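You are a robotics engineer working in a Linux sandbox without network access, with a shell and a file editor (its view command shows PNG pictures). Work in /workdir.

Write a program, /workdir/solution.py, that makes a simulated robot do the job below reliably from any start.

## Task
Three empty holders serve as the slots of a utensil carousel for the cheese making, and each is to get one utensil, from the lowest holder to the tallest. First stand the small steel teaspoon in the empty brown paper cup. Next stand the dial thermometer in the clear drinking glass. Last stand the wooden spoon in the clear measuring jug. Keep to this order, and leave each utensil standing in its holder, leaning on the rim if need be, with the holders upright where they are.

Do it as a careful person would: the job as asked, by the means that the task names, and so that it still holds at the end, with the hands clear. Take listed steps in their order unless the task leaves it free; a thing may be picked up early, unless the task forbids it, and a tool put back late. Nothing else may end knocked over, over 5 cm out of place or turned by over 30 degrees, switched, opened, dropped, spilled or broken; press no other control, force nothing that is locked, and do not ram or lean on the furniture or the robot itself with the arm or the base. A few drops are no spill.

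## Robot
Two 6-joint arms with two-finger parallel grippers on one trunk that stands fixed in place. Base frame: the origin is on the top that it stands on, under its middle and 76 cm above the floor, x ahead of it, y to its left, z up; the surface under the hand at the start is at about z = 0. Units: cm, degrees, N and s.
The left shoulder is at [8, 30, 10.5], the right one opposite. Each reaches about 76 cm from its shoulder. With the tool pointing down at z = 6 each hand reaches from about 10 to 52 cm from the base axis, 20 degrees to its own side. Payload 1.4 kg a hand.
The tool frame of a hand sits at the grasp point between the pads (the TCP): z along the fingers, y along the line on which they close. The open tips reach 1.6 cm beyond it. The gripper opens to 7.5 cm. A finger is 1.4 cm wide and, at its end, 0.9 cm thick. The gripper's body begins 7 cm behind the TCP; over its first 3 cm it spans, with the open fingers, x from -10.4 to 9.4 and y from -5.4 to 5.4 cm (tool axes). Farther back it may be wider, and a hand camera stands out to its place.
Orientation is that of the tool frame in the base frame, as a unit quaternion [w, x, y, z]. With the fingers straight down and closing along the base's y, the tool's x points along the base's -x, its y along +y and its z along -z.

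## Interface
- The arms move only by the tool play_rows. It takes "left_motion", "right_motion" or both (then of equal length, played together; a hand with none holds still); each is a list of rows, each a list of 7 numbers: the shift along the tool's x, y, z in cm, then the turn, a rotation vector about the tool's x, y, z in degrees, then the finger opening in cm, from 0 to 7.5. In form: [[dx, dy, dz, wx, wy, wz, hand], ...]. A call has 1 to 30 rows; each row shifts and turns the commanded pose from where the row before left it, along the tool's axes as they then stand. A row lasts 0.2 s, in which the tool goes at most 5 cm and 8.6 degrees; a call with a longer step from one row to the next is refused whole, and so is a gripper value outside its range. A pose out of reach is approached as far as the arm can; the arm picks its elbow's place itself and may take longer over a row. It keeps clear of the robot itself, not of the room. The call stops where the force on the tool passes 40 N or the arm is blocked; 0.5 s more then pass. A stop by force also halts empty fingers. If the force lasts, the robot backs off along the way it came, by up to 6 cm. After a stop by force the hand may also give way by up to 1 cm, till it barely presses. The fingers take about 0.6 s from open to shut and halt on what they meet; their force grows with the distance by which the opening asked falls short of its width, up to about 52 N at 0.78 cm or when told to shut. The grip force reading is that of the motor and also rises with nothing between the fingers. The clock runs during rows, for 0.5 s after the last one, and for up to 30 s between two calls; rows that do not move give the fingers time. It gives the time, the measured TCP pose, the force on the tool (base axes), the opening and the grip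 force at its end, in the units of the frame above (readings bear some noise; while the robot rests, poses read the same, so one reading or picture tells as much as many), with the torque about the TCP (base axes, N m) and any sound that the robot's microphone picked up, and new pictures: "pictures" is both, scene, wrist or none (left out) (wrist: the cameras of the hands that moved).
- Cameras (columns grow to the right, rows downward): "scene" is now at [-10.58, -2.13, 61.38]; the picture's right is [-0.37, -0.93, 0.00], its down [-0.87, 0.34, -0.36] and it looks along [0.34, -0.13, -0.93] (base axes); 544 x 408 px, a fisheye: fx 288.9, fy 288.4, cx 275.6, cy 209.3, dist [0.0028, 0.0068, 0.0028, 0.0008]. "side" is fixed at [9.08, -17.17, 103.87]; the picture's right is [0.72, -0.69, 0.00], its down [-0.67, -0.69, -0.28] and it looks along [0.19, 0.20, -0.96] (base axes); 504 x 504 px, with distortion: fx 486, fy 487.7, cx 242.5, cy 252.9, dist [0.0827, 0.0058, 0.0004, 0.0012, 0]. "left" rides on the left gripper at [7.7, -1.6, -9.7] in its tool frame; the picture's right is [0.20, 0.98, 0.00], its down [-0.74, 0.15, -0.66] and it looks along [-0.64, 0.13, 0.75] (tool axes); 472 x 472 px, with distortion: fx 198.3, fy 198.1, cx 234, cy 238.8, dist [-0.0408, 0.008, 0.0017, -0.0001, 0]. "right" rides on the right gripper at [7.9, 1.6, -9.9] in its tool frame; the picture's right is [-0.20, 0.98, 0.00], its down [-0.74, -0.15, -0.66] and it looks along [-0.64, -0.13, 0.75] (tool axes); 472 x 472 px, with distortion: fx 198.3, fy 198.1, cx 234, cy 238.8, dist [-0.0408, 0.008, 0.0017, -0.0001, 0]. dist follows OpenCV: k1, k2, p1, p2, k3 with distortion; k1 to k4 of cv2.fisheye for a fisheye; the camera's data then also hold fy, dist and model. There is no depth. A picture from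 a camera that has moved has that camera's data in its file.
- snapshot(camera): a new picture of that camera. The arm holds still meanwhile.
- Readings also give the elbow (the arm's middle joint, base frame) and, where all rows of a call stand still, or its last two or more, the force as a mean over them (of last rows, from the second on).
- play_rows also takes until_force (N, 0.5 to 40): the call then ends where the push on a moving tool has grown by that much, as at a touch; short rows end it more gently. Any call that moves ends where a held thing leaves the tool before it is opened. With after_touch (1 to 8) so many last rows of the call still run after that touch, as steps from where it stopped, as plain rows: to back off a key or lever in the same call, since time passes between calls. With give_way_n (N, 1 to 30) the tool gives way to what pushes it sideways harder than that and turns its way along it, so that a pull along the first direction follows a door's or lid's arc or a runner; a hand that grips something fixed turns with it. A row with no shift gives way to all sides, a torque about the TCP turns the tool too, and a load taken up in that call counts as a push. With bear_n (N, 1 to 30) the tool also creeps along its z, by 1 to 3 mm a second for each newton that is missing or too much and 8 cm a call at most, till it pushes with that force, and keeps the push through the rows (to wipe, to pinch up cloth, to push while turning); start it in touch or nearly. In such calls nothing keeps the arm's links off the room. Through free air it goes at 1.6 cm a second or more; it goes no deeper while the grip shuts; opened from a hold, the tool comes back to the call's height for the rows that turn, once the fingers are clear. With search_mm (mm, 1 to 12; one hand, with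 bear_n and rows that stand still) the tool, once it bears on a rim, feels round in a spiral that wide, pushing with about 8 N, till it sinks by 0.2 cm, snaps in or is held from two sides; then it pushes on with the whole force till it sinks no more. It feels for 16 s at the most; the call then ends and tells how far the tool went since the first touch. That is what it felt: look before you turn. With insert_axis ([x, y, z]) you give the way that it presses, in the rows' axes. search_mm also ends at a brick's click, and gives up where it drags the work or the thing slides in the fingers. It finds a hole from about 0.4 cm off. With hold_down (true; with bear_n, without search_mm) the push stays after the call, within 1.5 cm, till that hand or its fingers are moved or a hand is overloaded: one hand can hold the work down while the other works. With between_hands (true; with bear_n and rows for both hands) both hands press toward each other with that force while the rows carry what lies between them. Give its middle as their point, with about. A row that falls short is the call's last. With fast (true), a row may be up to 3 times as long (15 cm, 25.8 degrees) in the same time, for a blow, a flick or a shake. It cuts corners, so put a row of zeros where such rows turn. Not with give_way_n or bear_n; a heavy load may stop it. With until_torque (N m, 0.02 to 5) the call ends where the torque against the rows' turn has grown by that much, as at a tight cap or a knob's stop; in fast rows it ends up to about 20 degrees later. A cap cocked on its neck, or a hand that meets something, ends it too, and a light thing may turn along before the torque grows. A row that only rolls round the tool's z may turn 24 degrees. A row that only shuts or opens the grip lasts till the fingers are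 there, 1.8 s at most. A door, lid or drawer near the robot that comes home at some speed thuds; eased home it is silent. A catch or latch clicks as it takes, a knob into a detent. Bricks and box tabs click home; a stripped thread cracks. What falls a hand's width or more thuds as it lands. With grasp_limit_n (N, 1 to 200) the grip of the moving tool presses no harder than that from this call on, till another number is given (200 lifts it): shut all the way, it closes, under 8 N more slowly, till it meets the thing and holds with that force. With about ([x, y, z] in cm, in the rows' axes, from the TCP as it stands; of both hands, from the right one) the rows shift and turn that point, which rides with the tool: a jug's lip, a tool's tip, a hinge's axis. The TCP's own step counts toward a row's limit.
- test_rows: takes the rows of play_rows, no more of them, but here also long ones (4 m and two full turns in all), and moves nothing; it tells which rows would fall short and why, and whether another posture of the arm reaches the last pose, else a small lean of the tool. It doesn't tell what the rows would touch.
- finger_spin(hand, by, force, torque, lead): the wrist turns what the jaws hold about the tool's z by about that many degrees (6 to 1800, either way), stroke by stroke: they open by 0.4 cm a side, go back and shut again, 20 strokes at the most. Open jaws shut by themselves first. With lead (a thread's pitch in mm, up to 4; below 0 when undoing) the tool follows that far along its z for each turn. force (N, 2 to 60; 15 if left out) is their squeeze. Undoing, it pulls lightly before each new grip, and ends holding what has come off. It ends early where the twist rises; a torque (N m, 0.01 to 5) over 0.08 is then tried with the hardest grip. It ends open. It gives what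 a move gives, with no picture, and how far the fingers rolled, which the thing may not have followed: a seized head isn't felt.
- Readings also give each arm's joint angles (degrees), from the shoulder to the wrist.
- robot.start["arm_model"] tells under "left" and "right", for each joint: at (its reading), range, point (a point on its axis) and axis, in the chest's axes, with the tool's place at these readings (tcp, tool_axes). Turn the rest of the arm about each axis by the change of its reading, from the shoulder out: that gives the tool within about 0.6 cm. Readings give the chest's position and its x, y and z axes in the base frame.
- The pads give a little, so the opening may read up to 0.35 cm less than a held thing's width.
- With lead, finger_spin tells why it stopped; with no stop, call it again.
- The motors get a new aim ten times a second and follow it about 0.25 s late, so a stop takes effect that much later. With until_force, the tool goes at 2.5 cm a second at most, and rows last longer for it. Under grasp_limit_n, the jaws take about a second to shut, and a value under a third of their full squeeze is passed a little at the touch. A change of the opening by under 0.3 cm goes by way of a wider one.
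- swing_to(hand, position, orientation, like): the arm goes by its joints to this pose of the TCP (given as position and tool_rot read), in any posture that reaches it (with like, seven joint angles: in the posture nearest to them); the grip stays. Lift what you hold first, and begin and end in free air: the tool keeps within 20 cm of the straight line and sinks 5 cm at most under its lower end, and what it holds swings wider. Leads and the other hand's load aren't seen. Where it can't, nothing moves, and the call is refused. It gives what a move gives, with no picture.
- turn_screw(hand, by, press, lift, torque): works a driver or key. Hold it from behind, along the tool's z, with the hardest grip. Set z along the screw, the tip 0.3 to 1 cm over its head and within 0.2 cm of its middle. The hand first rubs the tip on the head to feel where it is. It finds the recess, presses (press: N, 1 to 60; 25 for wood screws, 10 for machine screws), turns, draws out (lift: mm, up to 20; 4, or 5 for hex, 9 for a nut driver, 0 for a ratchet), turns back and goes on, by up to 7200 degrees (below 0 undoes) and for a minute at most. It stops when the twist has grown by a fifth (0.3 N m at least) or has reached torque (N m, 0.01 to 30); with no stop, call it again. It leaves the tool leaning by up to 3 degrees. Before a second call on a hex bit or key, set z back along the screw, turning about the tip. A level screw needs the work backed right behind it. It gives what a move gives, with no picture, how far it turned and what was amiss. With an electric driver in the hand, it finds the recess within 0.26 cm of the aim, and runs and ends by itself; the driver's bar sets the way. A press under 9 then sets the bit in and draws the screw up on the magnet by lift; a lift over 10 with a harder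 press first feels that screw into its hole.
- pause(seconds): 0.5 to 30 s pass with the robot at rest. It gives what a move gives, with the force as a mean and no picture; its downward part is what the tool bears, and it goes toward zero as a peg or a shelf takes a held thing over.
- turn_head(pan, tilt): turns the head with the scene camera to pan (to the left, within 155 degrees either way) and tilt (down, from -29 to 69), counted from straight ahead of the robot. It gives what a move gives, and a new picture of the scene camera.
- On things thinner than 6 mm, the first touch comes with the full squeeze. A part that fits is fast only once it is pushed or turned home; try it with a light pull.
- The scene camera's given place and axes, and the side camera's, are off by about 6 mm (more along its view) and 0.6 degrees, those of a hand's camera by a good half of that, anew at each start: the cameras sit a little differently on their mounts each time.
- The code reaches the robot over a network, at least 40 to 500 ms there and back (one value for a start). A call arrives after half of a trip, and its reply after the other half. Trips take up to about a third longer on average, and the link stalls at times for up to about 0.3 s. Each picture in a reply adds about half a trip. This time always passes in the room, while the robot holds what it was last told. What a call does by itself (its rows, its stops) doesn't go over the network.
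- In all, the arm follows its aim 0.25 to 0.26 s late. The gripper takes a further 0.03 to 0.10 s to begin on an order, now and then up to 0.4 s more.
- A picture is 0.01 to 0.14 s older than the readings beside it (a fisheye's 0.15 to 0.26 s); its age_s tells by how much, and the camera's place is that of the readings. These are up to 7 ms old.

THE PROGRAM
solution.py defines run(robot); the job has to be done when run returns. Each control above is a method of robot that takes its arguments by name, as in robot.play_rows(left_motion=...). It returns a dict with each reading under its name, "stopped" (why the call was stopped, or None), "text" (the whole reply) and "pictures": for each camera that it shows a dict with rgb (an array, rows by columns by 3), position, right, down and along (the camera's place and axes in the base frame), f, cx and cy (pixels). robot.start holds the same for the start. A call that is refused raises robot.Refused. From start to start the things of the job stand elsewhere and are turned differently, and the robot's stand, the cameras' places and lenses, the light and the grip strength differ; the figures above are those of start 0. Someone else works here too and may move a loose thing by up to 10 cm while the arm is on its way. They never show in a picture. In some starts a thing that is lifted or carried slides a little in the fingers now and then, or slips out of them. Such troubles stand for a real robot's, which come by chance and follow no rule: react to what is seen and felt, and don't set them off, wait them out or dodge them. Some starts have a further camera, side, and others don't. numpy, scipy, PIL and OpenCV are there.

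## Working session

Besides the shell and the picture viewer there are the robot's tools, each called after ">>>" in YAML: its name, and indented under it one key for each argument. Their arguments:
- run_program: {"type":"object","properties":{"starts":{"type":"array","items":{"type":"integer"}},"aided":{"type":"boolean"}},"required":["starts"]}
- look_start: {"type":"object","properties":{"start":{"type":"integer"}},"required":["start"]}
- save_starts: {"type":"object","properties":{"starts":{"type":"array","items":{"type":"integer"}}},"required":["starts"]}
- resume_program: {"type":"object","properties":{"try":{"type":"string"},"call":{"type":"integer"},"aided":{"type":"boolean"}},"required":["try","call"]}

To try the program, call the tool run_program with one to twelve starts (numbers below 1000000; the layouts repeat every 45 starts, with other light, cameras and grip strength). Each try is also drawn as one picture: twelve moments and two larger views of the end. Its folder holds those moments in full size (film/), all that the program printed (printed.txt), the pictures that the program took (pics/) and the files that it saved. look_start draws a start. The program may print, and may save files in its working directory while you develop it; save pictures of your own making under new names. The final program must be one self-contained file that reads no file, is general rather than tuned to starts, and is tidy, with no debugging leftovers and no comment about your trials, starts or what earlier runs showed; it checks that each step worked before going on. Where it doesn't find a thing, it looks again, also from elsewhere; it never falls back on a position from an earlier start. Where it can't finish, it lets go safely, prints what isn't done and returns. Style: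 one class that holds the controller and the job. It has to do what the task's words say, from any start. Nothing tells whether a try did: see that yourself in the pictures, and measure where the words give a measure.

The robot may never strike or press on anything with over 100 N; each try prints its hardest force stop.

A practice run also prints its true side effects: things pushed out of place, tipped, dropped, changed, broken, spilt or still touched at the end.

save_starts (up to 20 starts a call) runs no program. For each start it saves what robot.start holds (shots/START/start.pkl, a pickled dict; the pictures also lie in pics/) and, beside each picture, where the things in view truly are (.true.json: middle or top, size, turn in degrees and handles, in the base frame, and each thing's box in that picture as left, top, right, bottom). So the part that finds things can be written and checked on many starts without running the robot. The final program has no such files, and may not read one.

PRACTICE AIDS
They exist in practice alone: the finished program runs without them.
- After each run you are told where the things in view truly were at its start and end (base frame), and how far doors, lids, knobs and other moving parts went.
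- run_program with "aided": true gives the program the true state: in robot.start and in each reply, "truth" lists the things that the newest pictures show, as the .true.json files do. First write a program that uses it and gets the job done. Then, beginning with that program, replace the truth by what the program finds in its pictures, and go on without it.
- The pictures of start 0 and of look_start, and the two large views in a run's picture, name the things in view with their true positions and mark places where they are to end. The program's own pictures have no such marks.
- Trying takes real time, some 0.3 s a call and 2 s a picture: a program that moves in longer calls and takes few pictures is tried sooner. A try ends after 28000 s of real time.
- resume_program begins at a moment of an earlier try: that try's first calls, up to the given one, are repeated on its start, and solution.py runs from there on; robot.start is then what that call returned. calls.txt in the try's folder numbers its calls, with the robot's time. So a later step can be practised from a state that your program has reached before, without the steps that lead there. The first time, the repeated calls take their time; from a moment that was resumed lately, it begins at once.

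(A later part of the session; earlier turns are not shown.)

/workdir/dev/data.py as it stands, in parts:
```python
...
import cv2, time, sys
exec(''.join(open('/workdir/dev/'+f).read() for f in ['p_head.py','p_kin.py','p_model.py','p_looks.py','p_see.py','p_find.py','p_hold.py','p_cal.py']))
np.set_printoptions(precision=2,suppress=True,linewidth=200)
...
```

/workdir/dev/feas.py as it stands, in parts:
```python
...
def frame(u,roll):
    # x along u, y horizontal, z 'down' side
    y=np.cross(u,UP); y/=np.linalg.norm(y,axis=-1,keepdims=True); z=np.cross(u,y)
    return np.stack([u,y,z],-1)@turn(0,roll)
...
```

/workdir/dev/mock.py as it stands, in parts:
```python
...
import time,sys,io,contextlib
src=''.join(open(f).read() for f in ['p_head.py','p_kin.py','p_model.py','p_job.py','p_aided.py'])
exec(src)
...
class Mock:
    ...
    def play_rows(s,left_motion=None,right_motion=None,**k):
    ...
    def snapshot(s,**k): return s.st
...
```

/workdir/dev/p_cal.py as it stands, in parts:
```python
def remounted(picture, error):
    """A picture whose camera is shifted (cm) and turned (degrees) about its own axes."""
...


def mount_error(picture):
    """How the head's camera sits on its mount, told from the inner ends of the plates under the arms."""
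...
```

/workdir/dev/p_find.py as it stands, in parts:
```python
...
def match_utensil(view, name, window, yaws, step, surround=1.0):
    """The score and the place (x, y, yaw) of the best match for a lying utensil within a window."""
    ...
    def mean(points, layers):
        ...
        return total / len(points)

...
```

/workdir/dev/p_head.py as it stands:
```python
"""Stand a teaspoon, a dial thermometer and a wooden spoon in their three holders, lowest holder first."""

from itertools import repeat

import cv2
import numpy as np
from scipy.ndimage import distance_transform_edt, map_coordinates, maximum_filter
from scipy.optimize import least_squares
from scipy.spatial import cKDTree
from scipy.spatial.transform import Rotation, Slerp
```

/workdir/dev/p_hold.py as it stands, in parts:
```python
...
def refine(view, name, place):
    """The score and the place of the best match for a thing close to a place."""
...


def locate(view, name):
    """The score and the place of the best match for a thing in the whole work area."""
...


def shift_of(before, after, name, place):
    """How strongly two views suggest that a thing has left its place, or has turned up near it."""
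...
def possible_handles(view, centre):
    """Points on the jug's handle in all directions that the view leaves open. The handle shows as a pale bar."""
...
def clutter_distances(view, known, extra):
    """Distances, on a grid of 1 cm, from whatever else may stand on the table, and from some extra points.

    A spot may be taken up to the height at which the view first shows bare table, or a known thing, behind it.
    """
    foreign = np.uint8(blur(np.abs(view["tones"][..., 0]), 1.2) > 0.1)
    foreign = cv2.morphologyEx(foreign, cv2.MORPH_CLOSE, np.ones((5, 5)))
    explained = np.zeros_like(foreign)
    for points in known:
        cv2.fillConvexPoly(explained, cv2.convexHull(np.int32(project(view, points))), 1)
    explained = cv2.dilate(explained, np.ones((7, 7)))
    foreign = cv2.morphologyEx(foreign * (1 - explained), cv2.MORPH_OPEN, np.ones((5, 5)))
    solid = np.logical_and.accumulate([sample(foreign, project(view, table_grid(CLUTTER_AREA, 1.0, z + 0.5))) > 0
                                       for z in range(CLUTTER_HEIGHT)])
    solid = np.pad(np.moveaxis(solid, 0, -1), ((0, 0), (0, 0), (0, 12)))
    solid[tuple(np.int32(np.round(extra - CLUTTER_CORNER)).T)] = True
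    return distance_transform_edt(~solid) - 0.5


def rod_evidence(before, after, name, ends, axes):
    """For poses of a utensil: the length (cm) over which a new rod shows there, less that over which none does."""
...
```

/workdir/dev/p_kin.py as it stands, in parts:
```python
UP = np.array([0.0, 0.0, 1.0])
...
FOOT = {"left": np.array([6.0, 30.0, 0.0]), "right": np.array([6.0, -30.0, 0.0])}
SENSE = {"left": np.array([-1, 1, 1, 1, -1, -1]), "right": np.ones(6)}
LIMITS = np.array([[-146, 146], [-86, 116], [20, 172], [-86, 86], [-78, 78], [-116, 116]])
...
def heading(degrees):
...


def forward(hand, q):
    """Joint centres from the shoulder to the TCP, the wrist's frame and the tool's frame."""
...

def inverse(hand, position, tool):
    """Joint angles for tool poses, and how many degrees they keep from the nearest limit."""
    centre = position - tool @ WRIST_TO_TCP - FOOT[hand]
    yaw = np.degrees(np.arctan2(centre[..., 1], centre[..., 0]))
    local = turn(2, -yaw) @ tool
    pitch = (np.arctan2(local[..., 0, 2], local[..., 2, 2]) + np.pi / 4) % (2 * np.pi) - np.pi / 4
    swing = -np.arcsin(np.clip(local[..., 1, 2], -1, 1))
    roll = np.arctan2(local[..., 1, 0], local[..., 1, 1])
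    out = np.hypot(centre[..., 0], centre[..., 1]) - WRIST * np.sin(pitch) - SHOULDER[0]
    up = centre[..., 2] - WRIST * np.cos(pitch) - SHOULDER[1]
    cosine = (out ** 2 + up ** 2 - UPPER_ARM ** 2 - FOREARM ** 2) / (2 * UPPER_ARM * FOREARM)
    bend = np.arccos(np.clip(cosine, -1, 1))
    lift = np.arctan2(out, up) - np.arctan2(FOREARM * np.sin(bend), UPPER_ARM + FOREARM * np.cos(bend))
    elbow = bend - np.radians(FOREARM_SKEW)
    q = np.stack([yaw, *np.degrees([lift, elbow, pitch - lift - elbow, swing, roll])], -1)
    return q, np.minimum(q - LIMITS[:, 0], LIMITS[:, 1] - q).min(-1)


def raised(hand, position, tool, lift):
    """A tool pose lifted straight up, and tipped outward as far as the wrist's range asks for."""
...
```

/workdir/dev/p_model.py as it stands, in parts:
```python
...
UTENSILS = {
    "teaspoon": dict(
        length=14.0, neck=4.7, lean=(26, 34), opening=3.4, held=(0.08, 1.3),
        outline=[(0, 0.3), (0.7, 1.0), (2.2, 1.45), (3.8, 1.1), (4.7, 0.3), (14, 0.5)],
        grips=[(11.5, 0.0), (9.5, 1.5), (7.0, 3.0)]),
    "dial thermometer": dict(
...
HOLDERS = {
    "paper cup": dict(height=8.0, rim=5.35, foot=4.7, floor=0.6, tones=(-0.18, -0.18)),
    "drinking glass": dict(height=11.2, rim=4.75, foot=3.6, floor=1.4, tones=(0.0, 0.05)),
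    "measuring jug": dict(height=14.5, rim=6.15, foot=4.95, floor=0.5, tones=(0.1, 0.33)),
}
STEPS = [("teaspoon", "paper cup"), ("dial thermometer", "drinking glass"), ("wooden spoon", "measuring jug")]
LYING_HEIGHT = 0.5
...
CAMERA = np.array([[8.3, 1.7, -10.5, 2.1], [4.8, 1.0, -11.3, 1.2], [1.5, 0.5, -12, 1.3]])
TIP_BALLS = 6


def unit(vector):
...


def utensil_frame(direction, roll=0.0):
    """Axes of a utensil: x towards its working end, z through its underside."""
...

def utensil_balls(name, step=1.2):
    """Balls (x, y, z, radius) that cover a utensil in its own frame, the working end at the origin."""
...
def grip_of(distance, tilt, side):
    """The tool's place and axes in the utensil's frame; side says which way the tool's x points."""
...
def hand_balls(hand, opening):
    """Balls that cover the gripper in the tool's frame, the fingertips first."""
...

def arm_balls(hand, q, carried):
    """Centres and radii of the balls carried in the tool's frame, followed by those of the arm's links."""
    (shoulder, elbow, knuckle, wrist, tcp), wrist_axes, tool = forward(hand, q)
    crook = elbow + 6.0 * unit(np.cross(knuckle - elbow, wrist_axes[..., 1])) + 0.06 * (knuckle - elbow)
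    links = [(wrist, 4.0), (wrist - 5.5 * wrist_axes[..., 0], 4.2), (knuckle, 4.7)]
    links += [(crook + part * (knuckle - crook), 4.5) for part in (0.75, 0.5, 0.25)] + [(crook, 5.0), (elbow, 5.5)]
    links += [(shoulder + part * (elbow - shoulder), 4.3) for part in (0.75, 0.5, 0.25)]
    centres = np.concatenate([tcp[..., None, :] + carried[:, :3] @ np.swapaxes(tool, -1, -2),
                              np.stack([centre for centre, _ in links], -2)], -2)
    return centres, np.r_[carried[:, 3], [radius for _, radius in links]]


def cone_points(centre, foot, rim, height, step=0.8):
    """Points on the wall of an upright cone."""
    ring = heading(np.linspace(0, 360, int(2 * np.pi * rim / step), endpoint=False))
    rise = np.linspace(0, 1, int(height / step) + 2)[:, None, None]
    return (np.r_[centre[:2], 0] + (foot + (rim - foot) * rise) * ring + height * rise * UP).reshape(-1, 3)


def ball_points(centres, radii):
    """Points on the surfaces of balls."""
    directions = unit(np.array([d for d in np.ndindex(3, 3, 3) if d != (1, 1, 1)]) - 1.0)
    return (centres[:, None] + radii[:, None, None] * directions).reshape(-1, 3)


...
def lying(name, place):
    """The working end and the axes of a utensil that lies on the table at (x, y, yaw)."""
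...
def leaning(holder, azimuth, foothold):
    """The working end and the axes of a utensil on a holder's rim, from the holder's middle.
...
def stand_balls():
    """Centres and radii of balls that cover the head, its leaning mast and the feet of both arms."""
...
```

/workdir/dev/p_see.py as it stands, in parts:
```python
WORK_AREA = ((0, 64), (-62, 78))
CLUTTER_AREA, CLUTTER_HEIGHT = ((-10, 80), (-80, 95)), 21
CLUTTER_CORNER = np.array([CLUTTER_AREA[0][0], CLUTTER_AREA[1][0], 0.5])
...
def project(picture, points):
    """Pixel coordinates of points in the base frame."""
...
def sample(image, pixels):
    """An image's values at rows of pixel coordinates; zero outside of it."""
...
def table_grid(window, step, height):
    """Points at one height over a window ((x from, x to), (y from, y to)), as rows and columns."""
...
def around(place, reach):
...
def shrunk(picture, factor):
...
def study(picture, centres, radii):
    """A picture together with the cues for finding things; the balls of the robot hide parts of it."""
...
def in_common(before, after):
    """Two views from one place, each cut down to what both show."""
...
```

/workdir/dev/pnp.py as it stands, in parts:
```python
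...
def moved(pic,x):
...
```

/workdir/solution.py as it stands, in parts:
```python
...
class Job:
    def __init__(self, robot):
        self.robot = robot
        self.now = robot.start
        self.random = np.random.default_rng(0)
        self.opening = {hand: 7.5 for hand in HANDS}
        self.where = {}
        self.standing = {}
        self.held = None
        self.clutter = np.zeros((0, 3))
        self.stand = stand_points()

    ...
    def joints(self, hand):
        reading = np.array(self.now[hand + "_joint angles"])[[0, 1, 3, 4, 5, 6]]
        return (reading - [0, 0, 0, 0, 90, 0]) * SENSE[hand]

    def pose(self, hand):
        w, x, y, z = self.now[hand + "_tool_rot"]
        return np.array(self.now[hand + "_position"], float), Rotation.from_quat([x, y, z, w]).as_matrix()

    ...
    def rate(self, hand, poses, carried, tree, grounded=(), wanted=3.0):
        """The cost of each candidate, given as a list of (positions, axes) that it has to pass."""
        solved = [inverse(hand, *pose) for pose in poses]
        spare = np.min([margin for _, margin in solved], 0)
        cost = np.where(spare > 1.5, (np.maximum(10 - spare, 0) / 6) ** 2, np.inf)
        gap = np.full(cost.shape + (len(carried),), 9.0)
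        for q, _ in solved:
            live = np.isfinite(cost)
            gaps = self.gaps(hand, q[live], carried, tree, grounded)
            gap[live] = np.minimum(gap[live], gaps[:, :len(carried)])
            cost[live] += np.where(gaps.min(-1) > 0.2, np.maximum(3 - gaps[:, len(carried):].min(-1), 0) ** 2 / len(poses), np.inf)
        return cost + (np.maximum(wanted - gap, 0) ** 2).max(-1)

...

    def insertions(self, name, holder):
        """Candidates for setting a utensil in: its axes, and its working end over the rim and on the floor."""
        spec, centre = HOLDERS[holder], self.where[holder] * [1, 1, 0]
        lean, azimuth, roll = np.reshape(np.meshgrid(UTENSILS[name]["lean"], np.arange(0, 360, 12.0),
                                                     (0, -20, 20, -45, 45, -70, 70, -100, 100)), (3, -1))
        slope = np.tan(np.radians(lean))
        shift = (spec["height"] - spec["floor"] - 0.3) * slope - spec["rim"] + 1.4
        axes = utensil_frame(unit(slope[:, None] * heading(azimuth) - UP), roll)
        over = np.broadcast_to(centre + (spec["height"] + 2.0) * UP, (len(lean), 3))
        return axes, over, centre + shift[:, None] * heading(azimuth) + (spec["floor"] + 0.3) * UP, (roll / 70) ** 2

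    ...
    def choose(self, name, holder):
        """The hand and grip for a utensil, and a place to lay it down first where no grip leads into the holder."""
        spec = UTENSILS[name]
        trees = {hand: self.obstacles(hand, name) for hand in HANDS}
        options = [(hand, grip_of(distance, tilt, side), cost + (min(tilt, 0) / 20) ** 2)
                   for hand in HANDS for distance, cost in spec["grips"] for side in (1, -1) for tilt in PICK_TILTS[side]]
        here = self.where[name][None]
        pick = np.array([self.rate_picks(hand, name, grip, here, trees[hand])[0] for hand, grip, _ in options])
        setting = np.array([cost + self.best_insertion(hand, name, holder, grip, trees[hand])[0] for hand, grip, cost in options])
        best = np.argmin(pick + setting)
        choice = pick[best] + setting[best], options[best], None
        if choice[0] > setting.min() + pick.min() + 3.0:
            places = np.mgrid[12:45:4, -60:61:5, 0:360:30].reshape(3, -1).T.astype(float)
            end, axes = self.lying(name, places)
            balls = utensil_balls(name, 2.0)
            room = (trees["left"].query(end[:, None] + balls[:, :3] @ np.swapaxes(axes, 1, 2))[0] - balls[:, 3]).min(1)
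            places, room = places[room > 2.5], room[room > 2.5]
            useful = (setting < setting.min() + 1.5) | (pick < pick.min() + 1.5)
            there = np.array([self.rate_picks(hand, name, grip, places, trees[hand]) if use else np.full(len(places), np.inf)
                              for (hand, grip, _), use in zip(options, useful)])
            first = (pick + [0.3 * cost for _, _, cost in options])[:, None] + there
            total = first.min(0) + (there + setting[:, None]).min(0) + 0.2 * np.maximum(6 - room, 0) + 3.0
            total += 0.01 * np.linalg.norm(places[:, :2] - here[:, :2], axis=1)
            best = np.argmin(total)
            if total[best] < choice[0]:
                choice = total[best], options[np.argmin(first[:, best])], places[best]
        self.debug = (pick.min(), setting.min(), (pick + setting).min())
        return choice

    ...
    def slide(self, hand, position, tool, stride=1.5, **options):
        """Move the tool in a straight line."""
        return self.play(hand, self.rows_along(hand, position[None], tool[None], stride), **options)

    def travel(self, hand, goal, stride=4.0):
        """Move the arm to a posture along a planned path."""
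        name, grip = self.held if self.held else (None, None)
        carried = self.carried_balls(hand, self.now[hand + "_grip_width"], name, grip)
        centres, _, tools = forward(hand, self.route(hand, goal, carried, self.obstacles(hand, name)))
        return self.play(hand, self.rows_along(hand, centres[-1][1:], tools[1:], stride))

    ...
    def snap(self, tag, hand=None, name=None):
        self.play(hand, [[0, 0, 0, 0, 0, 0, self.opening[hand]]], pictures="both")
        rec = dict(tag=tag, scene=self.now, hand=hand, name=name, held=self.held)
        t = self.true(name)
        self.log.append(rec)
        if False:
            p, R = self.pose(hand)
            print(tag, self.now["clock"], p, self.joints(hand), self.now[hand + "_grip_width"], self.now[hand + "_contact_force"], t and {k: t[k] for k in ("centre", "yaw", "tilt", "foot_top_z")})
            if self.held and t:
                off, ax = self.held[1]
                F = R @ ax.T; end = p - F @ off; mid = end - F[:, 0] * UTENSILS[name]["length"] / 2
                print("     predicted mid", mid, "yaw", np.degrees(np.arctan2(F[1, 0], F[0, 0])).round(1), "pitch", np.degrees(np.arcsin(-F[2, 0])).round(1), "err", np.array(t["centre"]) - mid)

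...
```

View /workdir/view/a.png

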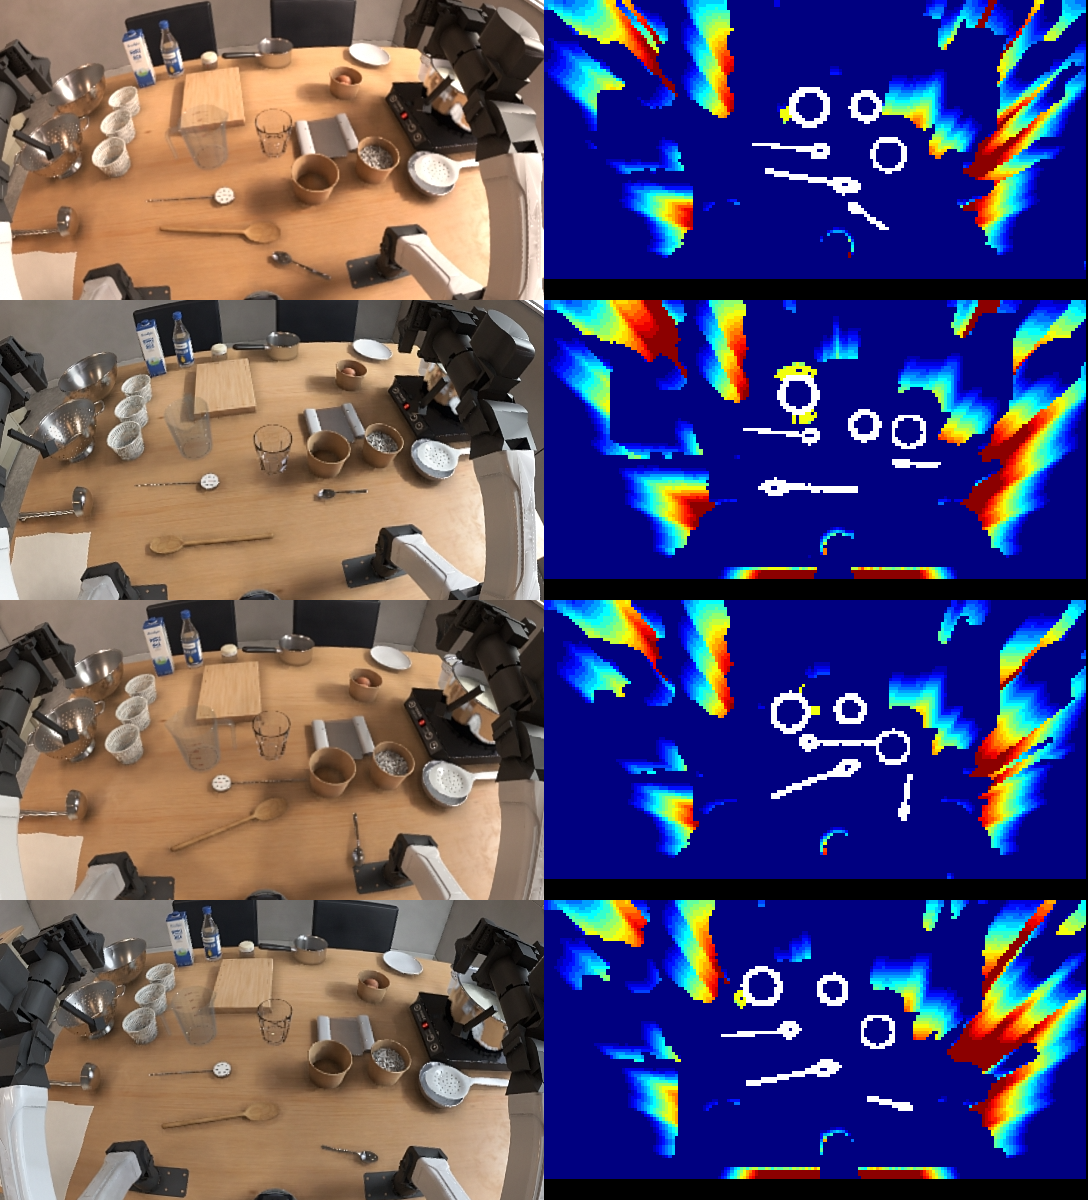

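```bash
cd /workdir/dev; python - <<'E'
s=open('p_hold.py').read()
old=s[s.index("    solid = np.logical_and.accumulate"):s.index("    solid[tuple(")]
s=s.replace(old,'''    layers = [sample(foreign | (view["shown"] < min(z, 1)), project(view, table_grid(CLUTTER_AREA, 1.0, 1.4 * z + 0.5)))
              for z in range(CLUTTER_HEIGHT)]
    solid = np.pad(np.logical_and.accumulate(np.dstack(layers), 2), ((0, 0), (0, 0), (0, 12)))
''')
s=s.replace("A spot may be taken up to the height at which the view first shows bare table, or a known thing, behind it.","A spot counts as taken for most of the way up to where the view shows bare table, or a known thing, behind it.")
open('p_hold.py','w').write(s)
s=open('p_see.py').read()
s=s.replace("((-10, 80), (-80, 95))","((0, 80), (-80, 95))")
open('p_see.py','w').write(s)
E
cat > p_job.py <<'E'


PARK = np.array([8.0, -48, 102, 18, 0, 0])
HEAD_TILT = 55
PICK_TILTS = {1: (20, 10, 0, -12, -24), -1: (30, 20, 10, 0, -12)}
LIFTS = (17.0, 9.5, 4.0)
CRUISE_FLOOR = 13.0
RIM_CLEARANCE = 4.0
SELF_LINKS = 7
FOUND = 0.68
ATTEMPTS = 16


class UtensilJob:
    """Finds the things, plans and moves both arms, and checks each step."""

    def __init__(self, robot):
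        self.robot = robot
        self.now = robot.start
        self.random = np.random.default_rng(0)
        self.opening = {hand: 7.5 for hand in HANDS}
        self.stand = ball_points(*stand_balls())
        self.mount = np.zeros(6)
        self.pan = 0.0
        self.view = None
        self.where = {}
        self.standing = {}
        self.clutter = np.full((1, 1, 1), 20.0)
        self.held = None
        self.misses = []

    # Readings

    def joints(self, hand):
        reading = np.array(self.now[hand + "_joint angles"])[[0, 1, 3, 4, 5, 6]]
        return (reading - [0, 0, 0, 0, 90, 0]) * SENSE[hand]

    def pose(self, hand):
        w, x, y, z = self.now[hand + "_tool_rot"]
        return np.array(self.now[hand + "_position"], float), Rotation.from_quat([x, y, z, w]).as_matrix()

    def carried(self, hand):
        """The balls of a hand, and of what it holds, in the tool's frame."""
        load = self.held[1:] if self.held and self.held[0] == hand else ()
        return carried_balls(hand, self.now[hand + "_grip_width"], *load)

    def holds(self, hand, name):
        thinnest, thickest = UTENSILS[name]["held"]
        return thinnest < self.now[hand + "_grip_width"] < thickest

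    # The room

    def surface(self, name):
        """Points on a thing where it was last seen."""
        if name in HOLDERS:
            return cone_points(self.where[name], HOLDERS[name])
        if name not in self.standing:
            return utensil_points(name, *lying(name, self.where[name]))
        end, axes = self.standing[name]
        return utensil_points(name, self.where[STEPS[name]] + end, axes)

    def obstacles(self, hand, without=None):
        """A search tree over points on everything known that this hand has to keep clear of."""
        other = HANDS[1 - HANDS.index(hand)]
        points = [self.surface(name) for name in [*self.where, *self.standing] if name != without]
        return cKDTree(np.vstack(points + [self.stand, ball_points(*arm_balls(other, self.joints(other), self.carried(other)))]))

    def clutter_gaps(self, centres, radii):
        return map_coordinates(self.clutter, np.moveaxis(centres - CLUTTER_CORNER, -1, 0), order=1, mode="nearest") - radii

    # Choice of grips and poses

    def rate(self, hand, poses, carried, tree, wanted, grounded=0):
        """The cost of each candidate, given as a list of (positions, axes) that it has to pass."""
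        solved = [inverse(hand, *pose) for pose in poses]
        spare = np.min([margin for _, margin in solved], 0)
        cost = np.where(spare > 1.5, (np.maximum(10 - spare, 0) / 6) ** 2, np.inf)
        crowding = np.zeros((2, len(cost)))
        wanted = np.r_[wanted, np.full(LINK_BALLS, 3.0)]
        for q, _ in solved:
            live = np.isfinite(cost)
            centres, radii = arm_balls(hand, q[live], carried)
            gaps = free_space(centres, radii, tree, grounded)
            cost[live] += np.where(gaps.min(-1) > 0.2, 0, np.inf)
            lacks = [(wanted - gaps).max(-1), (wanted - self.clutter_gaps(centres, radii))[:, :-SELF_LINKS].max(-1)]
            crowding[:, live] = np.maximum(crowding[:, live], lacks)
        return cost + crowding[0] ** 2 + 0.4 * crowding[1] ** 2

    def rate_picks(self, hand, name, grip, places, tree):
        position, tool = tool_pose(*lying(name, places), grip)
        carried = hand_balls(hand, UTENSILS[name]["opening"])
        wanted = np.where(np.arange(len(carried)) < TIP_BALLS, 1.8, 3.0)
        poses = [(position, tool)] + [raised(hand, position, tool, lift) for lift in LIFTS[::-1]]
        return self.rate(hand, poses, carried, tree, wanted, TIP_BALLS + 4)

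    def rate_leanings(self, name, azimuth):
        """The cost of a utensil coming to rest in the way of the others and of their holders."""
        holder = STEPS[name]
        end, axes = leaning(holder, azimuth, (HOLDERS[holder]["foot"] - 1) * np.exp(1j * np.radians(azimuth)))
        top = self.where[holder] + end - UTENSILS[name]["length"] * axes[..., 0]
        cost = np.zeros(len(top))
        for other in STEPS:
            if other != name and other in self.standing:
                cost += np.maximum(7 - cKDTree(self.surface(other)).query(top)[0], 0) ** 2 / 4
            elif other != name and top[0, 2] > CRUISE_FLOOR:
                spots = np.vstack([self.where[STEPS[other]], self.surface(other) if other in self.where else np.zeros((0, 3))])
                cost += np.maximum([16, 12] - np.c_[np.linalg.norm((top - spots[0])[:, :2], axis=1), cKDTree(spots[:, :2]).query(top[:, :2])[0]], 0) ** 2 @ [0.1, 0.04]
        return cost

    def best_insertion(self, hand, name, grip, tree):
        """The cost of the best way into a utensil's holder, the axes of the utensil, and its working end above and inside."""
        spec, centre = HOLDERS[STEPS[name]], self.where[STEPS[name]]
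        azimuths = np.arange(0, 360, 12.0)
        azimuth, lean, roll = np.reshape(np.meshgrid(azimuths, UTENSILS[name]["lean"], ROLLS, indexing="ij"), (3, -1))
        run = np.tan(np.radians(lean))[:, None]
        axes = utensil_frame(unit(run * heading(azimuth) - UP), roll)
        depth = spec["height"] - spec["floor"] - FLOOR_CLEARANCE
        inside = centre + (depth * run - spec["rim"] + RIM_SLACK) * heading(azimuth) + (spec["height"] - depth) * UP
        above = np.broadcast_to(centre + (spec["height"] + RIM_CLEARANCE) * UP, inside.shape)
        poses = [tool_pose(end, axes, grip) for end in (inside, (inside + above) / 2, above)]
        carried = carried_balls(hand, 1.5, name, grip)
        wanted = np.where(np.arange(len(carried)) < len(hand_balls(hand, 0)), 3.0, 0.8)
        cost = self.rate(hand, poses, carried, tree, wanted) + (roll / 70) ** 2
        cost += np.repeat(self.rate_leanings(name, azimuths), len(cost) // len(azimuths))
        live = np.isfinite(cost)
        arm = arm_balls(hand, inverse(hand, *poses[-1])[0][live], hand_balls(hand, 1.5))
        cost[live] += 3 * hidden_share(self.view["position"], np.vstack([cone_points(centre, spec, 6.0), above[:3]]), *arm)
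        best = np.argmin(cost)
        return cost[best], axes[best], above[best], inside[best]

    def choose(self, name):
        """The hand and grip for a utensil, and a place to lay it down first where no grip leads into the holder."""
        trees = {hand: self.obstacles(hand, name) for hand in HANDS}
        options = [(hand, grip_of(distance, tilt, side), cost + (min(tilt, 0) / 20) ** 2)
                   for hand in HANDS for distance, cost in UTENSILS[name]["grips"] for side in (1, -1) for tilt in PICK_TILTS[side]]
        here = self.where[name][None]
        pick = np.array([self.rate_picks(hand, name, grip, here, trees[hand])[0] for hand, grip, _ in options])
        for missed, grip in self.misses:
            pick += [2.0 * (missed == name and abs(grip[0][0] - other[0][0]) < 1.2) for _, other, _ in options]
        setting = np.array([cost + self.best_insertion(hand, name, grip, trees[hand])[0] for hand, grip, cost in options])
        best = np.argmin(pick + setting)
        cost, choice = pick[best] + setting[best], (*options[best][:2], None)
        if cost > setting.min() + pick.min() + REGRIP_COST:
            places = np.mgrid[12:45:4, -60:61:5, 0:360:30].reshape(3, -1).T.astype(float)
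            end, axes = lying(name, places)
            balls = utensil_balls(name, 2.0)
            centres = end[:, None] + balls[:, :3] @ np.swapaxes(axes, 1, 2)
            room = np.minimum(trees["left"].query(centres)[0] - balls[:, 3], self.clutter_gaps(centres, balls[:, 3])).min(1)
            places, room = places[room > 2.5], room[room > 2.5]
            useful = (setting < setting.min() + 1.5) | (pick < pick.min() + 1.5)
            there = np.array([self.rate_picks(hand, name, grip, places, trees[hand]) if use else np.full(len(places), np.inf)
                              for (hand, grip, _), use in zip(options, useful)])
            first = (pick + [0.3 * cost for _, _, cost in options])[:, None] + there
            total = first.min(0) + (there + setting[:, None]).min(0) + 0.2 * np.maximum(6 - room, 0) + REGRIP_COST
            total += 0.01 * np.linalg.norm(places[:, :2] - here[:, :2], axis=1)
            best = np.argmin(total)
            if total[best] < cost:
                cost, choice = total[best], (*options[np.argmin(first[:, best])][:2], places[best])
        self.note("choose", cost=cost, pick=pick.min(), setting=setting.min(), direct=(pick + setting).min())
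        if not np.isfinite(cost):
            raise RuntimeError(f"no hand can bring the {name} into the {STEPS[name]}")
        return choice

    # Paths

    def route(self, hand, goal, climb):
        """A joint path to a goal whose free space grows by climb for each cm from either end; None if there is none."""
        carried, tree = self.carried(hand), self.obstacles(hand)
        ends = np.array([self.joints(hand), goal])

        def room(q):
            centres, radii = arm_balls(hand, q, carried)
            outer = np.arange(len(radii)) < len(radii) - SELF_LINKS
            loose = np.where(outer, [self.clutter_gaps(centres, radii), centres[..., 2] - radii - CRUISE_FLOOR], 9)
            return centres, np.concatenate([[free_space(centres, radii, tree)], loose if climb > 0 else loose[:0]])

        def line(a, b):
            return np.linspace(a, b, int(np.abs(b - a).max() / 2) + 2)

        def clear(a, b):
            q = line(a, b)
            centres, gaps = room(q)
            gone = np.linalg.norm(centres[:, None] - end_centres, axis=-1)
            needed = np.minimum((np.minimum(end_gaps, 3)[:, None] - 0.3 + climb * gone).min(2), 4.0)
            wrist = forward(hand, q)[0][3] - FOOT[hand]
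            return (gaps >= needed).all() and ((wrist * heading(q[:, 0])).sum(1) > 6).all()

        end_centres, end_gaps = room(ends)
        if clear(*ends):
            return line(*ends)
        low = np.maximum(ends.min(0) - [25, 45, 35, 45, 35, 45], LIMITS[:, 0] + 3)
        high = np.minimum(ends.max(0) + [25, 25, 35, 35, 35, 45], LIMITS[:, 1] - 3)
        branches = [[[ends[0]]], [[ends[1]]]]
        for attempt in range(1500):
            mine, theirs = branches[attempt % 2], branches[1 - attempt % 2]
            aim = self.random.uniform(low, high)
            near = min(mine, key=lambda path: np.linalg.norm(path[-1] - aim))
            step = near[-1] + (aim - near[-1]) * min(1, self.random.uniform(8, 50) / np.linalg.norm(aim - near[-1]))
            if clear(near[-1], step):
                mine.append(near + [step])
                meet = min(theirs, key=lambda path: np.linalg.norm(path[-1] - step))
                if clear(step, meet[-1]):
                    path = (mine[-1] + meet[::-1])[::-1 if attempt % 2 else 1]
                    break
        else:
            return None
        path = np.vstack([line(a, b)[:-1] for a, b in zip(path, path[1:])] + [ends[1:]])
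        for _ in range(60):
            i, j = np.sort(self.random.integers(len(path), size=2))
            if j - i > 3 and clear(path[i], path[j]):
                path = np.vstack([path[:i], line(path[i], path[j]), path[j + 1:]])
        return path

    # Motion

    def rows_along(self, hand, positions, tools, stride):
        """Rows that lead from the present pose through closely spaced poses, easing in and out."""
        here, axes = self.pose(hand)
        positions, tools = np.vstack([here, positions]), Rotation.from_matrix(np.vstack([axes[None], tools]))
        steps = np.maximum(np.linalg.norm(np.diff(positions, axis=0), axis=1),
                           np.degrees((tools[:-1].inv() * tools[1:]).magnitude()) / 1.72)
        along = np.r_[0, np.cumsum(steps + 1e-6)]
        count = int(np.ceil(along[-1] / stride)) + 1
        pace = np.minimum(np.minimum(np.arange(count), np.arange(count)[::-1]) + 1, 2)
        marks = np.minimum(np.r_[0, np.cumsum(pace)] / pace.sum() * along[-1], along[-1])
        positions = np.stack([np.interp(marks, along, column) for column in positions.T], 1)
        tools = Slerp(along, tools)(marks)
        shifts = tools[:-1].inv().apply(np.diff(positions, axis=0))
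        turns = (tools[:-1].inv() * tools[1:]).as_rotvec(degrees=True)
        return np.c_[shifts, turns, np.full(count, self.opening[hand])]

    def play(self, hand, rows, **options):
        """Play rows; tells whether they ran to their end."""
        for first in range(0, len(rows), 30):
            self.now = self.robot.play_rows(**{hand + "_motion": np.asarray(rows[first:first + 30]).tolist()}, **options)
            if self.held and not self.holds(*self.held[:2]):
                self.held = None
                return False
            if self.now["stopped"]:
                return False
        return True

    def slide(self, hand, position, tool, stride=2.0, **options):
        """Move the tool in a straight line."""
        return self.play(hand, self.rows_along(hand, position[None], tool[None], stride), **options)

    def travel(self, hand, goal):
        """Move the arm to a posture along a planned path."""
        for climb in (0.2, 0.05, 0.0):
            path = self.route(hand, goal, climb)
            if path is not None:
                centres, _, tools = forward(hand, path[1:])
                return self.play(hand, self.rows_along(hand, centres[-1], tools, 3.0 if self.held else 4.0))
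        raise RuntimeError(f"the {hand} arm has no clear way")

    def set_fingers(self, hand, opening, **options):
        self.opening[hand] = opening
        return self.play(hand, [[0, 0, 0, 0, 0, 0, opening]], **options)

    def rise(self, hand):
        """Lift a hand straight up, above the holders."""
        position, tool = self.pose(hand)
        return position[2] > LIFTS[0] or self.slide(hand, *raised(hand, position, tool, LIFTS[0] + 1.5 - position[2]))

    def park(self, hand, swing=0):
        """Fold an arm up and out of the head's view."""
        goal = (PARK + [swing, 0, 0, 0, 0, 0]) * [-SENSE[hand][0], 1, 1, 1, 1, 1]
        for _ in range(3):
            if np.abs(self.joints(hand) - goal).max() < 8 or self.travel(hand, goal):
                return
        raise RuntimeError(f"the {hand} arm is held up")

    def touch_down(self, hand, position, tool):
        """Lower the fingertips until they meet the table; tells whether that happened at the expected height."""
        if not self.slide(hand, position + 1.0 * UP, tool, 1.5):
            return False
        self.slide(hand, position - 1.5 * UP, tool, 0.3, until_force=7)
        return self.pose(hand)[0][2] < position[2] + 1.2

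    # Looking

    def view_of(self, picture, hands=HANDS):
        balls = [stand_balls()] + [arm_balls(hand, self.joints(hand), hand_balls(hand, self.now[hand + "_grip_width"])) for hand in hands]
        return study(picture, *(np.concatenate(part) for part in zip(*balls)))

    def look(self, hand="left", pictures="scene"):
        """Take new pictures with the robot at rest; gives the head's view."""
        self.set_fingers(hand, self.opening[hand], pictures=pictures)
        return self.view_of(remounted(self.now["pictures"]["scene"], self.mount))

    def wrist_view(self, hand):
        """The hand's last picture, at about the scale at which the head sees the table."""
        picture = self.now["pictures"][hand]
        position, tool = self.pose(hand)
        balls = hand_balls(hand, self.now[hand + "_grip_width"])[:-len(CAMERA)]
        picture = shrunk(picture, min(1.0, 5.5 * picture["position"][2] / picture["f"]))
        return study(picture, position + balls[:, :3] @ tool.T, balls[:, 3])

    def turn_head(self, pan):
        self.now = self.robot.turn_head(pan=float(pan), tilt=HEAD_TILT)

    def other_views(self):
        """Views from elsewhere, for things that the head's usual view doesn't show."""
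        for pan in (30, -20):
            self.turn_head(self.pan + pan)
            yield self.look()
        self.turn_head(self.pan)
        for swing in (30, -25):
            for hand in HANDS:
                self.park(hand, swing)
            yield self.look()
        if "side" in self.robot.start["pictures"]:
            yield self.view_of(self.robot.snapshot(camera="side")["pictures"]["side"])

    def find(self, view, name):
        """Where a view shows a thing, or None."""
        score, place = refine(view, name, self.where[name]) if name in self.where else (0, None)
        if score < FOUND + 0.1:
            score, place = locate(view, name)
        self.note("find", name=name, score=score, place=place)
        return place if score > FOUND else None

    def survey(self):
        """Park the arms and find the holders, the utensils that lie on the table, and what else is in the way."""
        for hand in HANDS:
            self.park(hand)
        self.view = self.look()
        names = [name for name in [*HOLDERS, *UTENSILS] if not (self.held and name == self.held[1])]
        places = {name: self.find(self.view, name) for name in names}
        for name in list(self.standing):
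            if places[name] is not None:
                del self.standing[name]
        missing = [name for name in names if places[name] is None and name not in self.standing]
        if missing:
            for view in self.other_views():
                places.update({name: self.find(view, name) for name in missing})
                missing = [name for name in missing if places[name] is None]
                if not missing:
                    break
            self.turn_head(self.pan)
            for hand in HANDS:
                self.park(hand)
            self.view = self.look()
        self.where = {name: place for name, place in places.items() if place is not None}
        lost = [name for name in missing if name in HOLDERS]
        if lost:
            raise RuntimeError(f"the {lost[0]} is nowhere to be seen")
        known = [self.surface(name) for name in [*self.where, *self.standing]]
        self.clutter = clutter_distances(self.view, known, possible_handles(self.view, self.where["measuring jug"]))

    def disturbed(self, view, names):
        """Whether one of these things has been moved since the last survey."""
        views = in_common(self.view, view)
        shifts = [shift_of(*views, name, self.where[name]) for name in names]
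        self.note("shifts", names=names, shifts=shifts)
        return max(shifts) > 0.45

    def line_up(self, hand, name, place, grip):
        """A lying utensil's place as the hand's camera has it, shifted only across its length; None if it is gone."""
        score, seen = match_utensil(self.wrist_view(hand), name, around(place, 3.0), place[2] + np.arange(-10, 10.1), 0.15, 0.0)
        reach = UTENSILS[name]["length"] / 2 + grip[0][0]
        spot, across = place + reach * heading(place[2]), heading(seen[2] + 90)
        spot += across * ((seen - spot) @ across)
        self.note("line_up", score=score, seen=seen, place=place)
        return np.r_[(spot - reach * heading(seen[2]))[:2], seen[2]] if score > 0.3 else None

    def seen_grip(self, view):
        """The grip on the held utensil, corrected by how the head sees it hang."""
        hand, name, grip = self.held
        position, tool = self.pose(hand)
        count = 4000
        turns = Rotation.from_rotvec(self.random.normal(0, (0, 3.0, 2.0), (count, 3)), degrees=True).as_matrix()
        offsets = grip[0] + np.c_[0.8 * self.random.standard_t(2, count), self.random.normal(0, 0.4, (count, 2))]
        axes = tool @ grip[1].T @ turns
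        evidence = rod_evidence(self.view, view, name, position - (axes @ offsets[..., None])[..., 0], axes)
        weights = np.exp((evidence - evidence.max()) / 0.1)
        weights /= weights.sum()
        self.note("seen_grip", evidence=evidence.max(), slide=weights @ offsets - grip[0], turn=Rotation.from_matrix(turns).mean(weights).as_rotvec(degrees=True))
        if evidence.max() < 0.1 * UTENSILS[name]["length"]:
            return grip
        return weights @ offsets, Rotation.from_matrix(turns).mean(weights).as_matrix().T @ grip[1]

    def seen_standing(self, before, after, name, centre):
        """The pose in which a utensil shows in its holder after it was set in, or None."""
        holder, count = STEPS[name], 8000
        azimuth = self.random.uniform(0, 360, count)
        foothold = (HOLDERS[holder]["foot"] - 0.4) * np.sqrt(self.random.uniform(0, 1, count))
        foothold = foothold * np.exp(1j * np.radians(azimuth + self.random.normal(0, 40, count)))
        ends, axes = leaning(holder, azimuth, foothold)
        evidence = rod_evidence(before, after, name, centre + ends, axes)
        best = np.argmax(evidence)
        self.note("standing", name=name, evidence=evidence[best], end=centre + ends[best], axis=axes[best][:, 0])
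        return (ends[best], axes[best]) if evidence[best] > 0.1 * UTENSILS[name]["length"] else None

    # Steps

    def come_down(self, hand, name, place, grip):
        """Approach a place on the table in legs, looking before each; gives the place to touch down at, or None."""
        empty = self.held is None
        for lift in LIFTS:
            pose = raised(hand, *tool_pose(*lying(name, place), grip), lift)
            if not (self.travel(hand, inverse(hand, *pose)[0]) if lift == LIFTS[0] else self.slide(hand, *pose)):
                return None
            if self.disturbed(self.look(hand, "both"), [*HOLDERS, name] if empty else [*HOLDERS]):
                return None
            if empty and lift != LIFTS[0]:
                place = self.line_up(hand, name, place, grip)
                if place is None:
                    return None
        return place

    def pick_up(self, hand, name, grip):
        """Take a lying utensil and lift it; self.held tells whether that worked."""
        self.opening[hand] = UTENSILS[name]["opening"]
        place = self.come_down(hand, name, self.where[name], grip)
        if place is not None:
            position, tool = tool_pose(*lying(name, place), grip)
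            self.slide(hand, *raised(hand, position, tool, LIFTS[-1]))
            if self.touch_down(hand, position, tool) and not self.disturbed(self.look(hand), [name]):
                self.set_fingers(hand, 0.0)
                self.note("gripped", name=name, hand=hand, target=position)
                if self.holds(hand, name):
                    end, axes = lying(name, self.where.pop(name))
                    position, tool = self.pose(hand)
                    self.held = hand, name, ((position - end) @ axes, axes.T @ tool)
                    self.slide(hand, position + LIFTS[-1] * UP, tool, 1.5)
                else:
                    self.set_fingers(hand, UTENSILS[name]["opening"])
                    self.misses.append((name, grip))
        self.rise(hand)

    def lay_down(self, place):
        hand, name, grip = self.held
        if self.come_down(hand, name, place, grip) is not None:
            self.touch_down(hand, *tool_pose(*lying(name, place), grip))
            self.held = None
            self.set_fingers(hand, UTENSILS[name]["opening"])
        self.rise(hand)

    def set_in(self):
        """Stand the held utensil in its holder, unless the holder turns out to have been moved."""
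        hand, name, grip = self.held
        cost, axes, above, inside = self.best_insertion(hand, name, grip, self.obstacles(hand))
        self.note("insertion", cost=cost, axes=axes, above=above, inside=inside)
        if not np.isfinite(cost):
            return self.lay_down(self.free_place())
        if not self.travel(hand, inverse(hand, *tool_pose(above, axes, grip))[0]):
            return
        for _ in range(2):
            view = self.look(hand)
            if not self.held or self.disturbed(view, [*HOLDERS]):
                return
            grip = self.seen_grip(view)
            self.held = hand, name, grip
            if not self.slide(hand, *tool_pose(above, axes, grip), 1.0):
                return
        arrived = self.slide(hand, *tool_pose(inside, axes, grip), 1.2)
        self.note("inside", name=name, hand=hand, target=tool_pose(inside, axes, grip)[0], end=inside, axes=axes)
        if self.held and not arrived:
            self.slide(hand, *tool_pose(above, axes, grip))
            return
        self.held = None
        self.set_fingers(hand, 1.8)
        self.set_fingers(hand, 4.5)
        position, tool = self.pose(hand)
        self.slide(hand, position - 4 * tool[:, 2] + 1.0 * UP, tool)
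        self.confirm(hand, name, np.degrees(np.arctan2(axes[1, 0], axes[0, 0])))

    def confirm(self, hand, name, azimuth):
        """Take the hand away and see whether the utensil has stayed in its holder."""
        holder = STEPS[name]
        self.standing[name] = leaning(holder, azimuth, (HOLDERS[holder]["foot"] - 1) * np.exp(1j * np.radians(azimuth)))
        self.park(hand)
        view = self.look()
        centre = self.find(view, holder)
        pose = self.seen_standing(self.view, view, name, self.where[holder] if centre is None else centre)
        if pose is None:
            del self.standing[name]
        else:
            self.standing[name] = pose

    def begin(self):
        """Clear the view, learn how the head's camera sits, and turn it to the middle of the holders."""
        for hand in HANDS:
            self.rise(hand)
            self.park(hand)
        self.turn_head(0)
        self.look()
        self.mount = mount_error(self.now["pictures"]["scene"])
        self.survey()
        self.pan = 0.8 * np.degrees(np.arctan2(self.where["drinking glass"][1], 55))
        self.turn_head(self.pan)

    def work(self):
        self.begin()
        for _ in range(ATTEMPTS):
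            self.survey()
            name = next((name for name in STEPS if name not in self.standing), None)
            if name is None:
                return
            if not self.held:
                if name not in self.where:
                    raise RuntimeError(f"the {name} is nowhere to be seen")
                hand, grip, place = self.choose(name)
                self.pick_up(hand, name, grip)
                if self.held and place is not None:
                    self.lay_down(place)
                    continue
            if self.held:
                self.set_in()
        raise RuntimeError("too many attempts have failed")

    def note(self, tag, **values):
        pass

    def run(self):
        try:
            self.work()
        except (RuntimeError, self.robot.Refused) as reason:
            print(f"Stopped: {reason}.")
            for name, holder in STEPS.items():
                if name not in self.standing:
                    print(f"Not done: the {name} does not stand in the {holder}.")


def run(robot):
    UtensilJob(robot).run()
E
python - <<'E'
s=open('p_model.py').read()
s=s.replace('STEPS = [("teaspoon", "paper cup"), ("dial thermometer", "drinking glass"), ("wooden spoon", "measuring jug")]','STEPS = {"teaspoon": "paper cup", "dial thermometer": "drinking glass", "wooden spoon": "measuring jug"}')
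s=s.replace("TIP_BALLS = 6\n","TIP_BALLS, LINK_BALLS, SELF_LINKS = 6, 11, 7\n")
a=s.index("def cone_points"); b=s.index("def ball_points")
s=s[:a]+'''def free_space(centres, radii, tree, grounded=0):
    """The gap from each ball of an arm to the room, the table and the arm itself; the first balls may be grounded."""
    gaps = np.minimum(tree.query(centres, distance_upper_bound=11)[0], 11)
    gaps[..., grounded:] = np.minimum(gaps[..., grounded:], centres[..., grounded:, 2])
    gaps[..., -2:] = 11
    apart = np.linalg.norm(centres[..., :-LINK_BALLS, None, :] - centres[..., None, -SELF_LINKS:, :], axis=-1)
    gaps[..., :-LINK_BALLS] = np.minimum(gaps[..., :-LINK_BALLS], (apart - radii[-SELF_LINKS:]).min(-1))
    return gaps - radii


def hidden_share(eye, points, centres, radii):
    """For each set of balls: the share of the points that it hides from an eye."""
    along = (centres - eye) @ unit(points - eye).T
    missed = np.sum((centres - eye) ** 2, -1, keepdims=True) - along ** 2
    return ((missed < (radii[:, None] + 0.5) ** 2) & (along < np.linalg.norm(points - eye, axis=1))).any(-2).mean(-1)


def cone_points(centre, spec, step=0.8):
    """Points on the wall of a holder."""
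    ring = heading(np.linspace(0, 360, int(2 * np.pi * spec["rim"] / step), endpoint=False))
    rise = np.linspace(0, 1, int(spec["height"] / step) + 2)[:, None, None]
    return (centre + (spec["foot"] + (spec["rim"] - spec["foot"]) * rise) * ring + spec["height"] * rise * UP).reshape(-1, 3)


def utensil_points(name, end, axes):
    balls = utensil_balls(name)
    return ball_points(end + balls[:, :3] @ axes.T, balls[:, 3])


'''+s[b:]
a=s.index("def arm_balls")
s=s[:a]+'''def tool_pose(end, axes, grip):
    """The tool's place and axes with which a grip puts a utensil's working end and axes there."""
    return end + axes @ grip[0], axes @ grip[1]


def carried_balls(hand, opening, name=None, grip=None):
    """Balls that cover the gripper and the utensil in it, in the tool's frame."""
    if name is None:
        return hand_balls(hand, opening)
    held = utensil_balls(name, 2.0)
    return np.vstack([hand_balls(hand, opening), np.c_[(held[:, :3] - grip[0]) @ grip[1], held[:, 3]]])


'''+s[a:]
open('p_model.py','w').write(s)
s=open('p_job.py').read()
s=s.replace("RIM_CLEARANCE = 4.0\nSELF_LINKS = 7\n","RIM_CLEARANCE, RIM_SLACK, FLOOR_CLEARANCE = 4.0, 1.6, 0.4\nROLLS = (0, -20, 20, -45, 45, -70, 70, -100, 100)\nREGRIP_COST = 3.0\n")
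open('p_job.py','w').write(s)
E
cat > p_dev.py <<'E'


class Dev(UtensilJob):
    def __init__(self, robot):
        super().__init__(robot)
        self.log = []

    def note(self, tag, **values):
        self.log.append(dict(tag=tag, now={k: v for k, v in self.now.items() if k not in ("pictures", "text")}, held=self.held, **values))

    def play(self, hand, rows, **options):
        had = self.held
        ok = super().play(hand, rows, **options)
        if not ok and "until_force" not in options:
            print("STOP", self.now["clock"], self.now["stopped"], had and had[1], self.now[hand + "_grip_width"])
        return ok

    def look(self, hand="left", pictures="scene"):
        view = super().look(hand, pictures)
        import sys
        self.note("look", hand=hand, pictures=self.now["pictures"], caller=sys._getframe(1).f_code.co_name, mount=self.mount, where=dict(self.where))
        return view

    def slide(self, hand, position, tool, *a, **k):
        ok = super().slide(hand, position, tool, *a, **k)
        p, R = self.pose(hand)
        self.note("slide", miss=p - position, turn=Rotation.from_matrix(R @ tool.T).as_rotvec(degrees=True), force="until_force" in k, ok=ok)
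        return ok

    def disturbed(self, view, names):
        d = super().disturbed(view, names)
        if d: print("disturbed", self.now["clock"], [n[:4] for n in names], np.round(self.log[-1]["shifts"], 2))
        return d


def run(robot):
    import pickle, time
    job = Dev(robot)
    try:
        job.run()
    finally:
        print("clock", job.now["clock"], "cpu", round(time.process_time()))
        pickle.dump(job.log, open("log.pkl", "wb"))
E
cat > build.sh <<'E'
#!/bin/bash
cd /workdir/dev; cat p_head.py p_kin.py p_model.py p_looks.py p_see.py p_find.py p_hold.py p_cal.py p_job.py > /workdir/solution.py
[ "$1" = dev ] && cat p_dev.py >> /workdir/solution.py
python -m pyflakes /workdir/solution.py 2>/dev/null; wc -l /workdir/solution.py
E
chmod +x build.sh; ./build.sh dev; grep -n "snapshot" -r ../runs/00*/printed.txt | head -3; grep -n "snapshot" old/*.py *.py | head
```

```text
1096 /workdir/solution.py
mock.py:24:    def snapshot(s,**k): return s.st
mock.py:25:    turn_head=snapshot
p_job.py:314:            yield self.view_of(self.robot.snapshot(camera="side")["pictures"]["side"])
```

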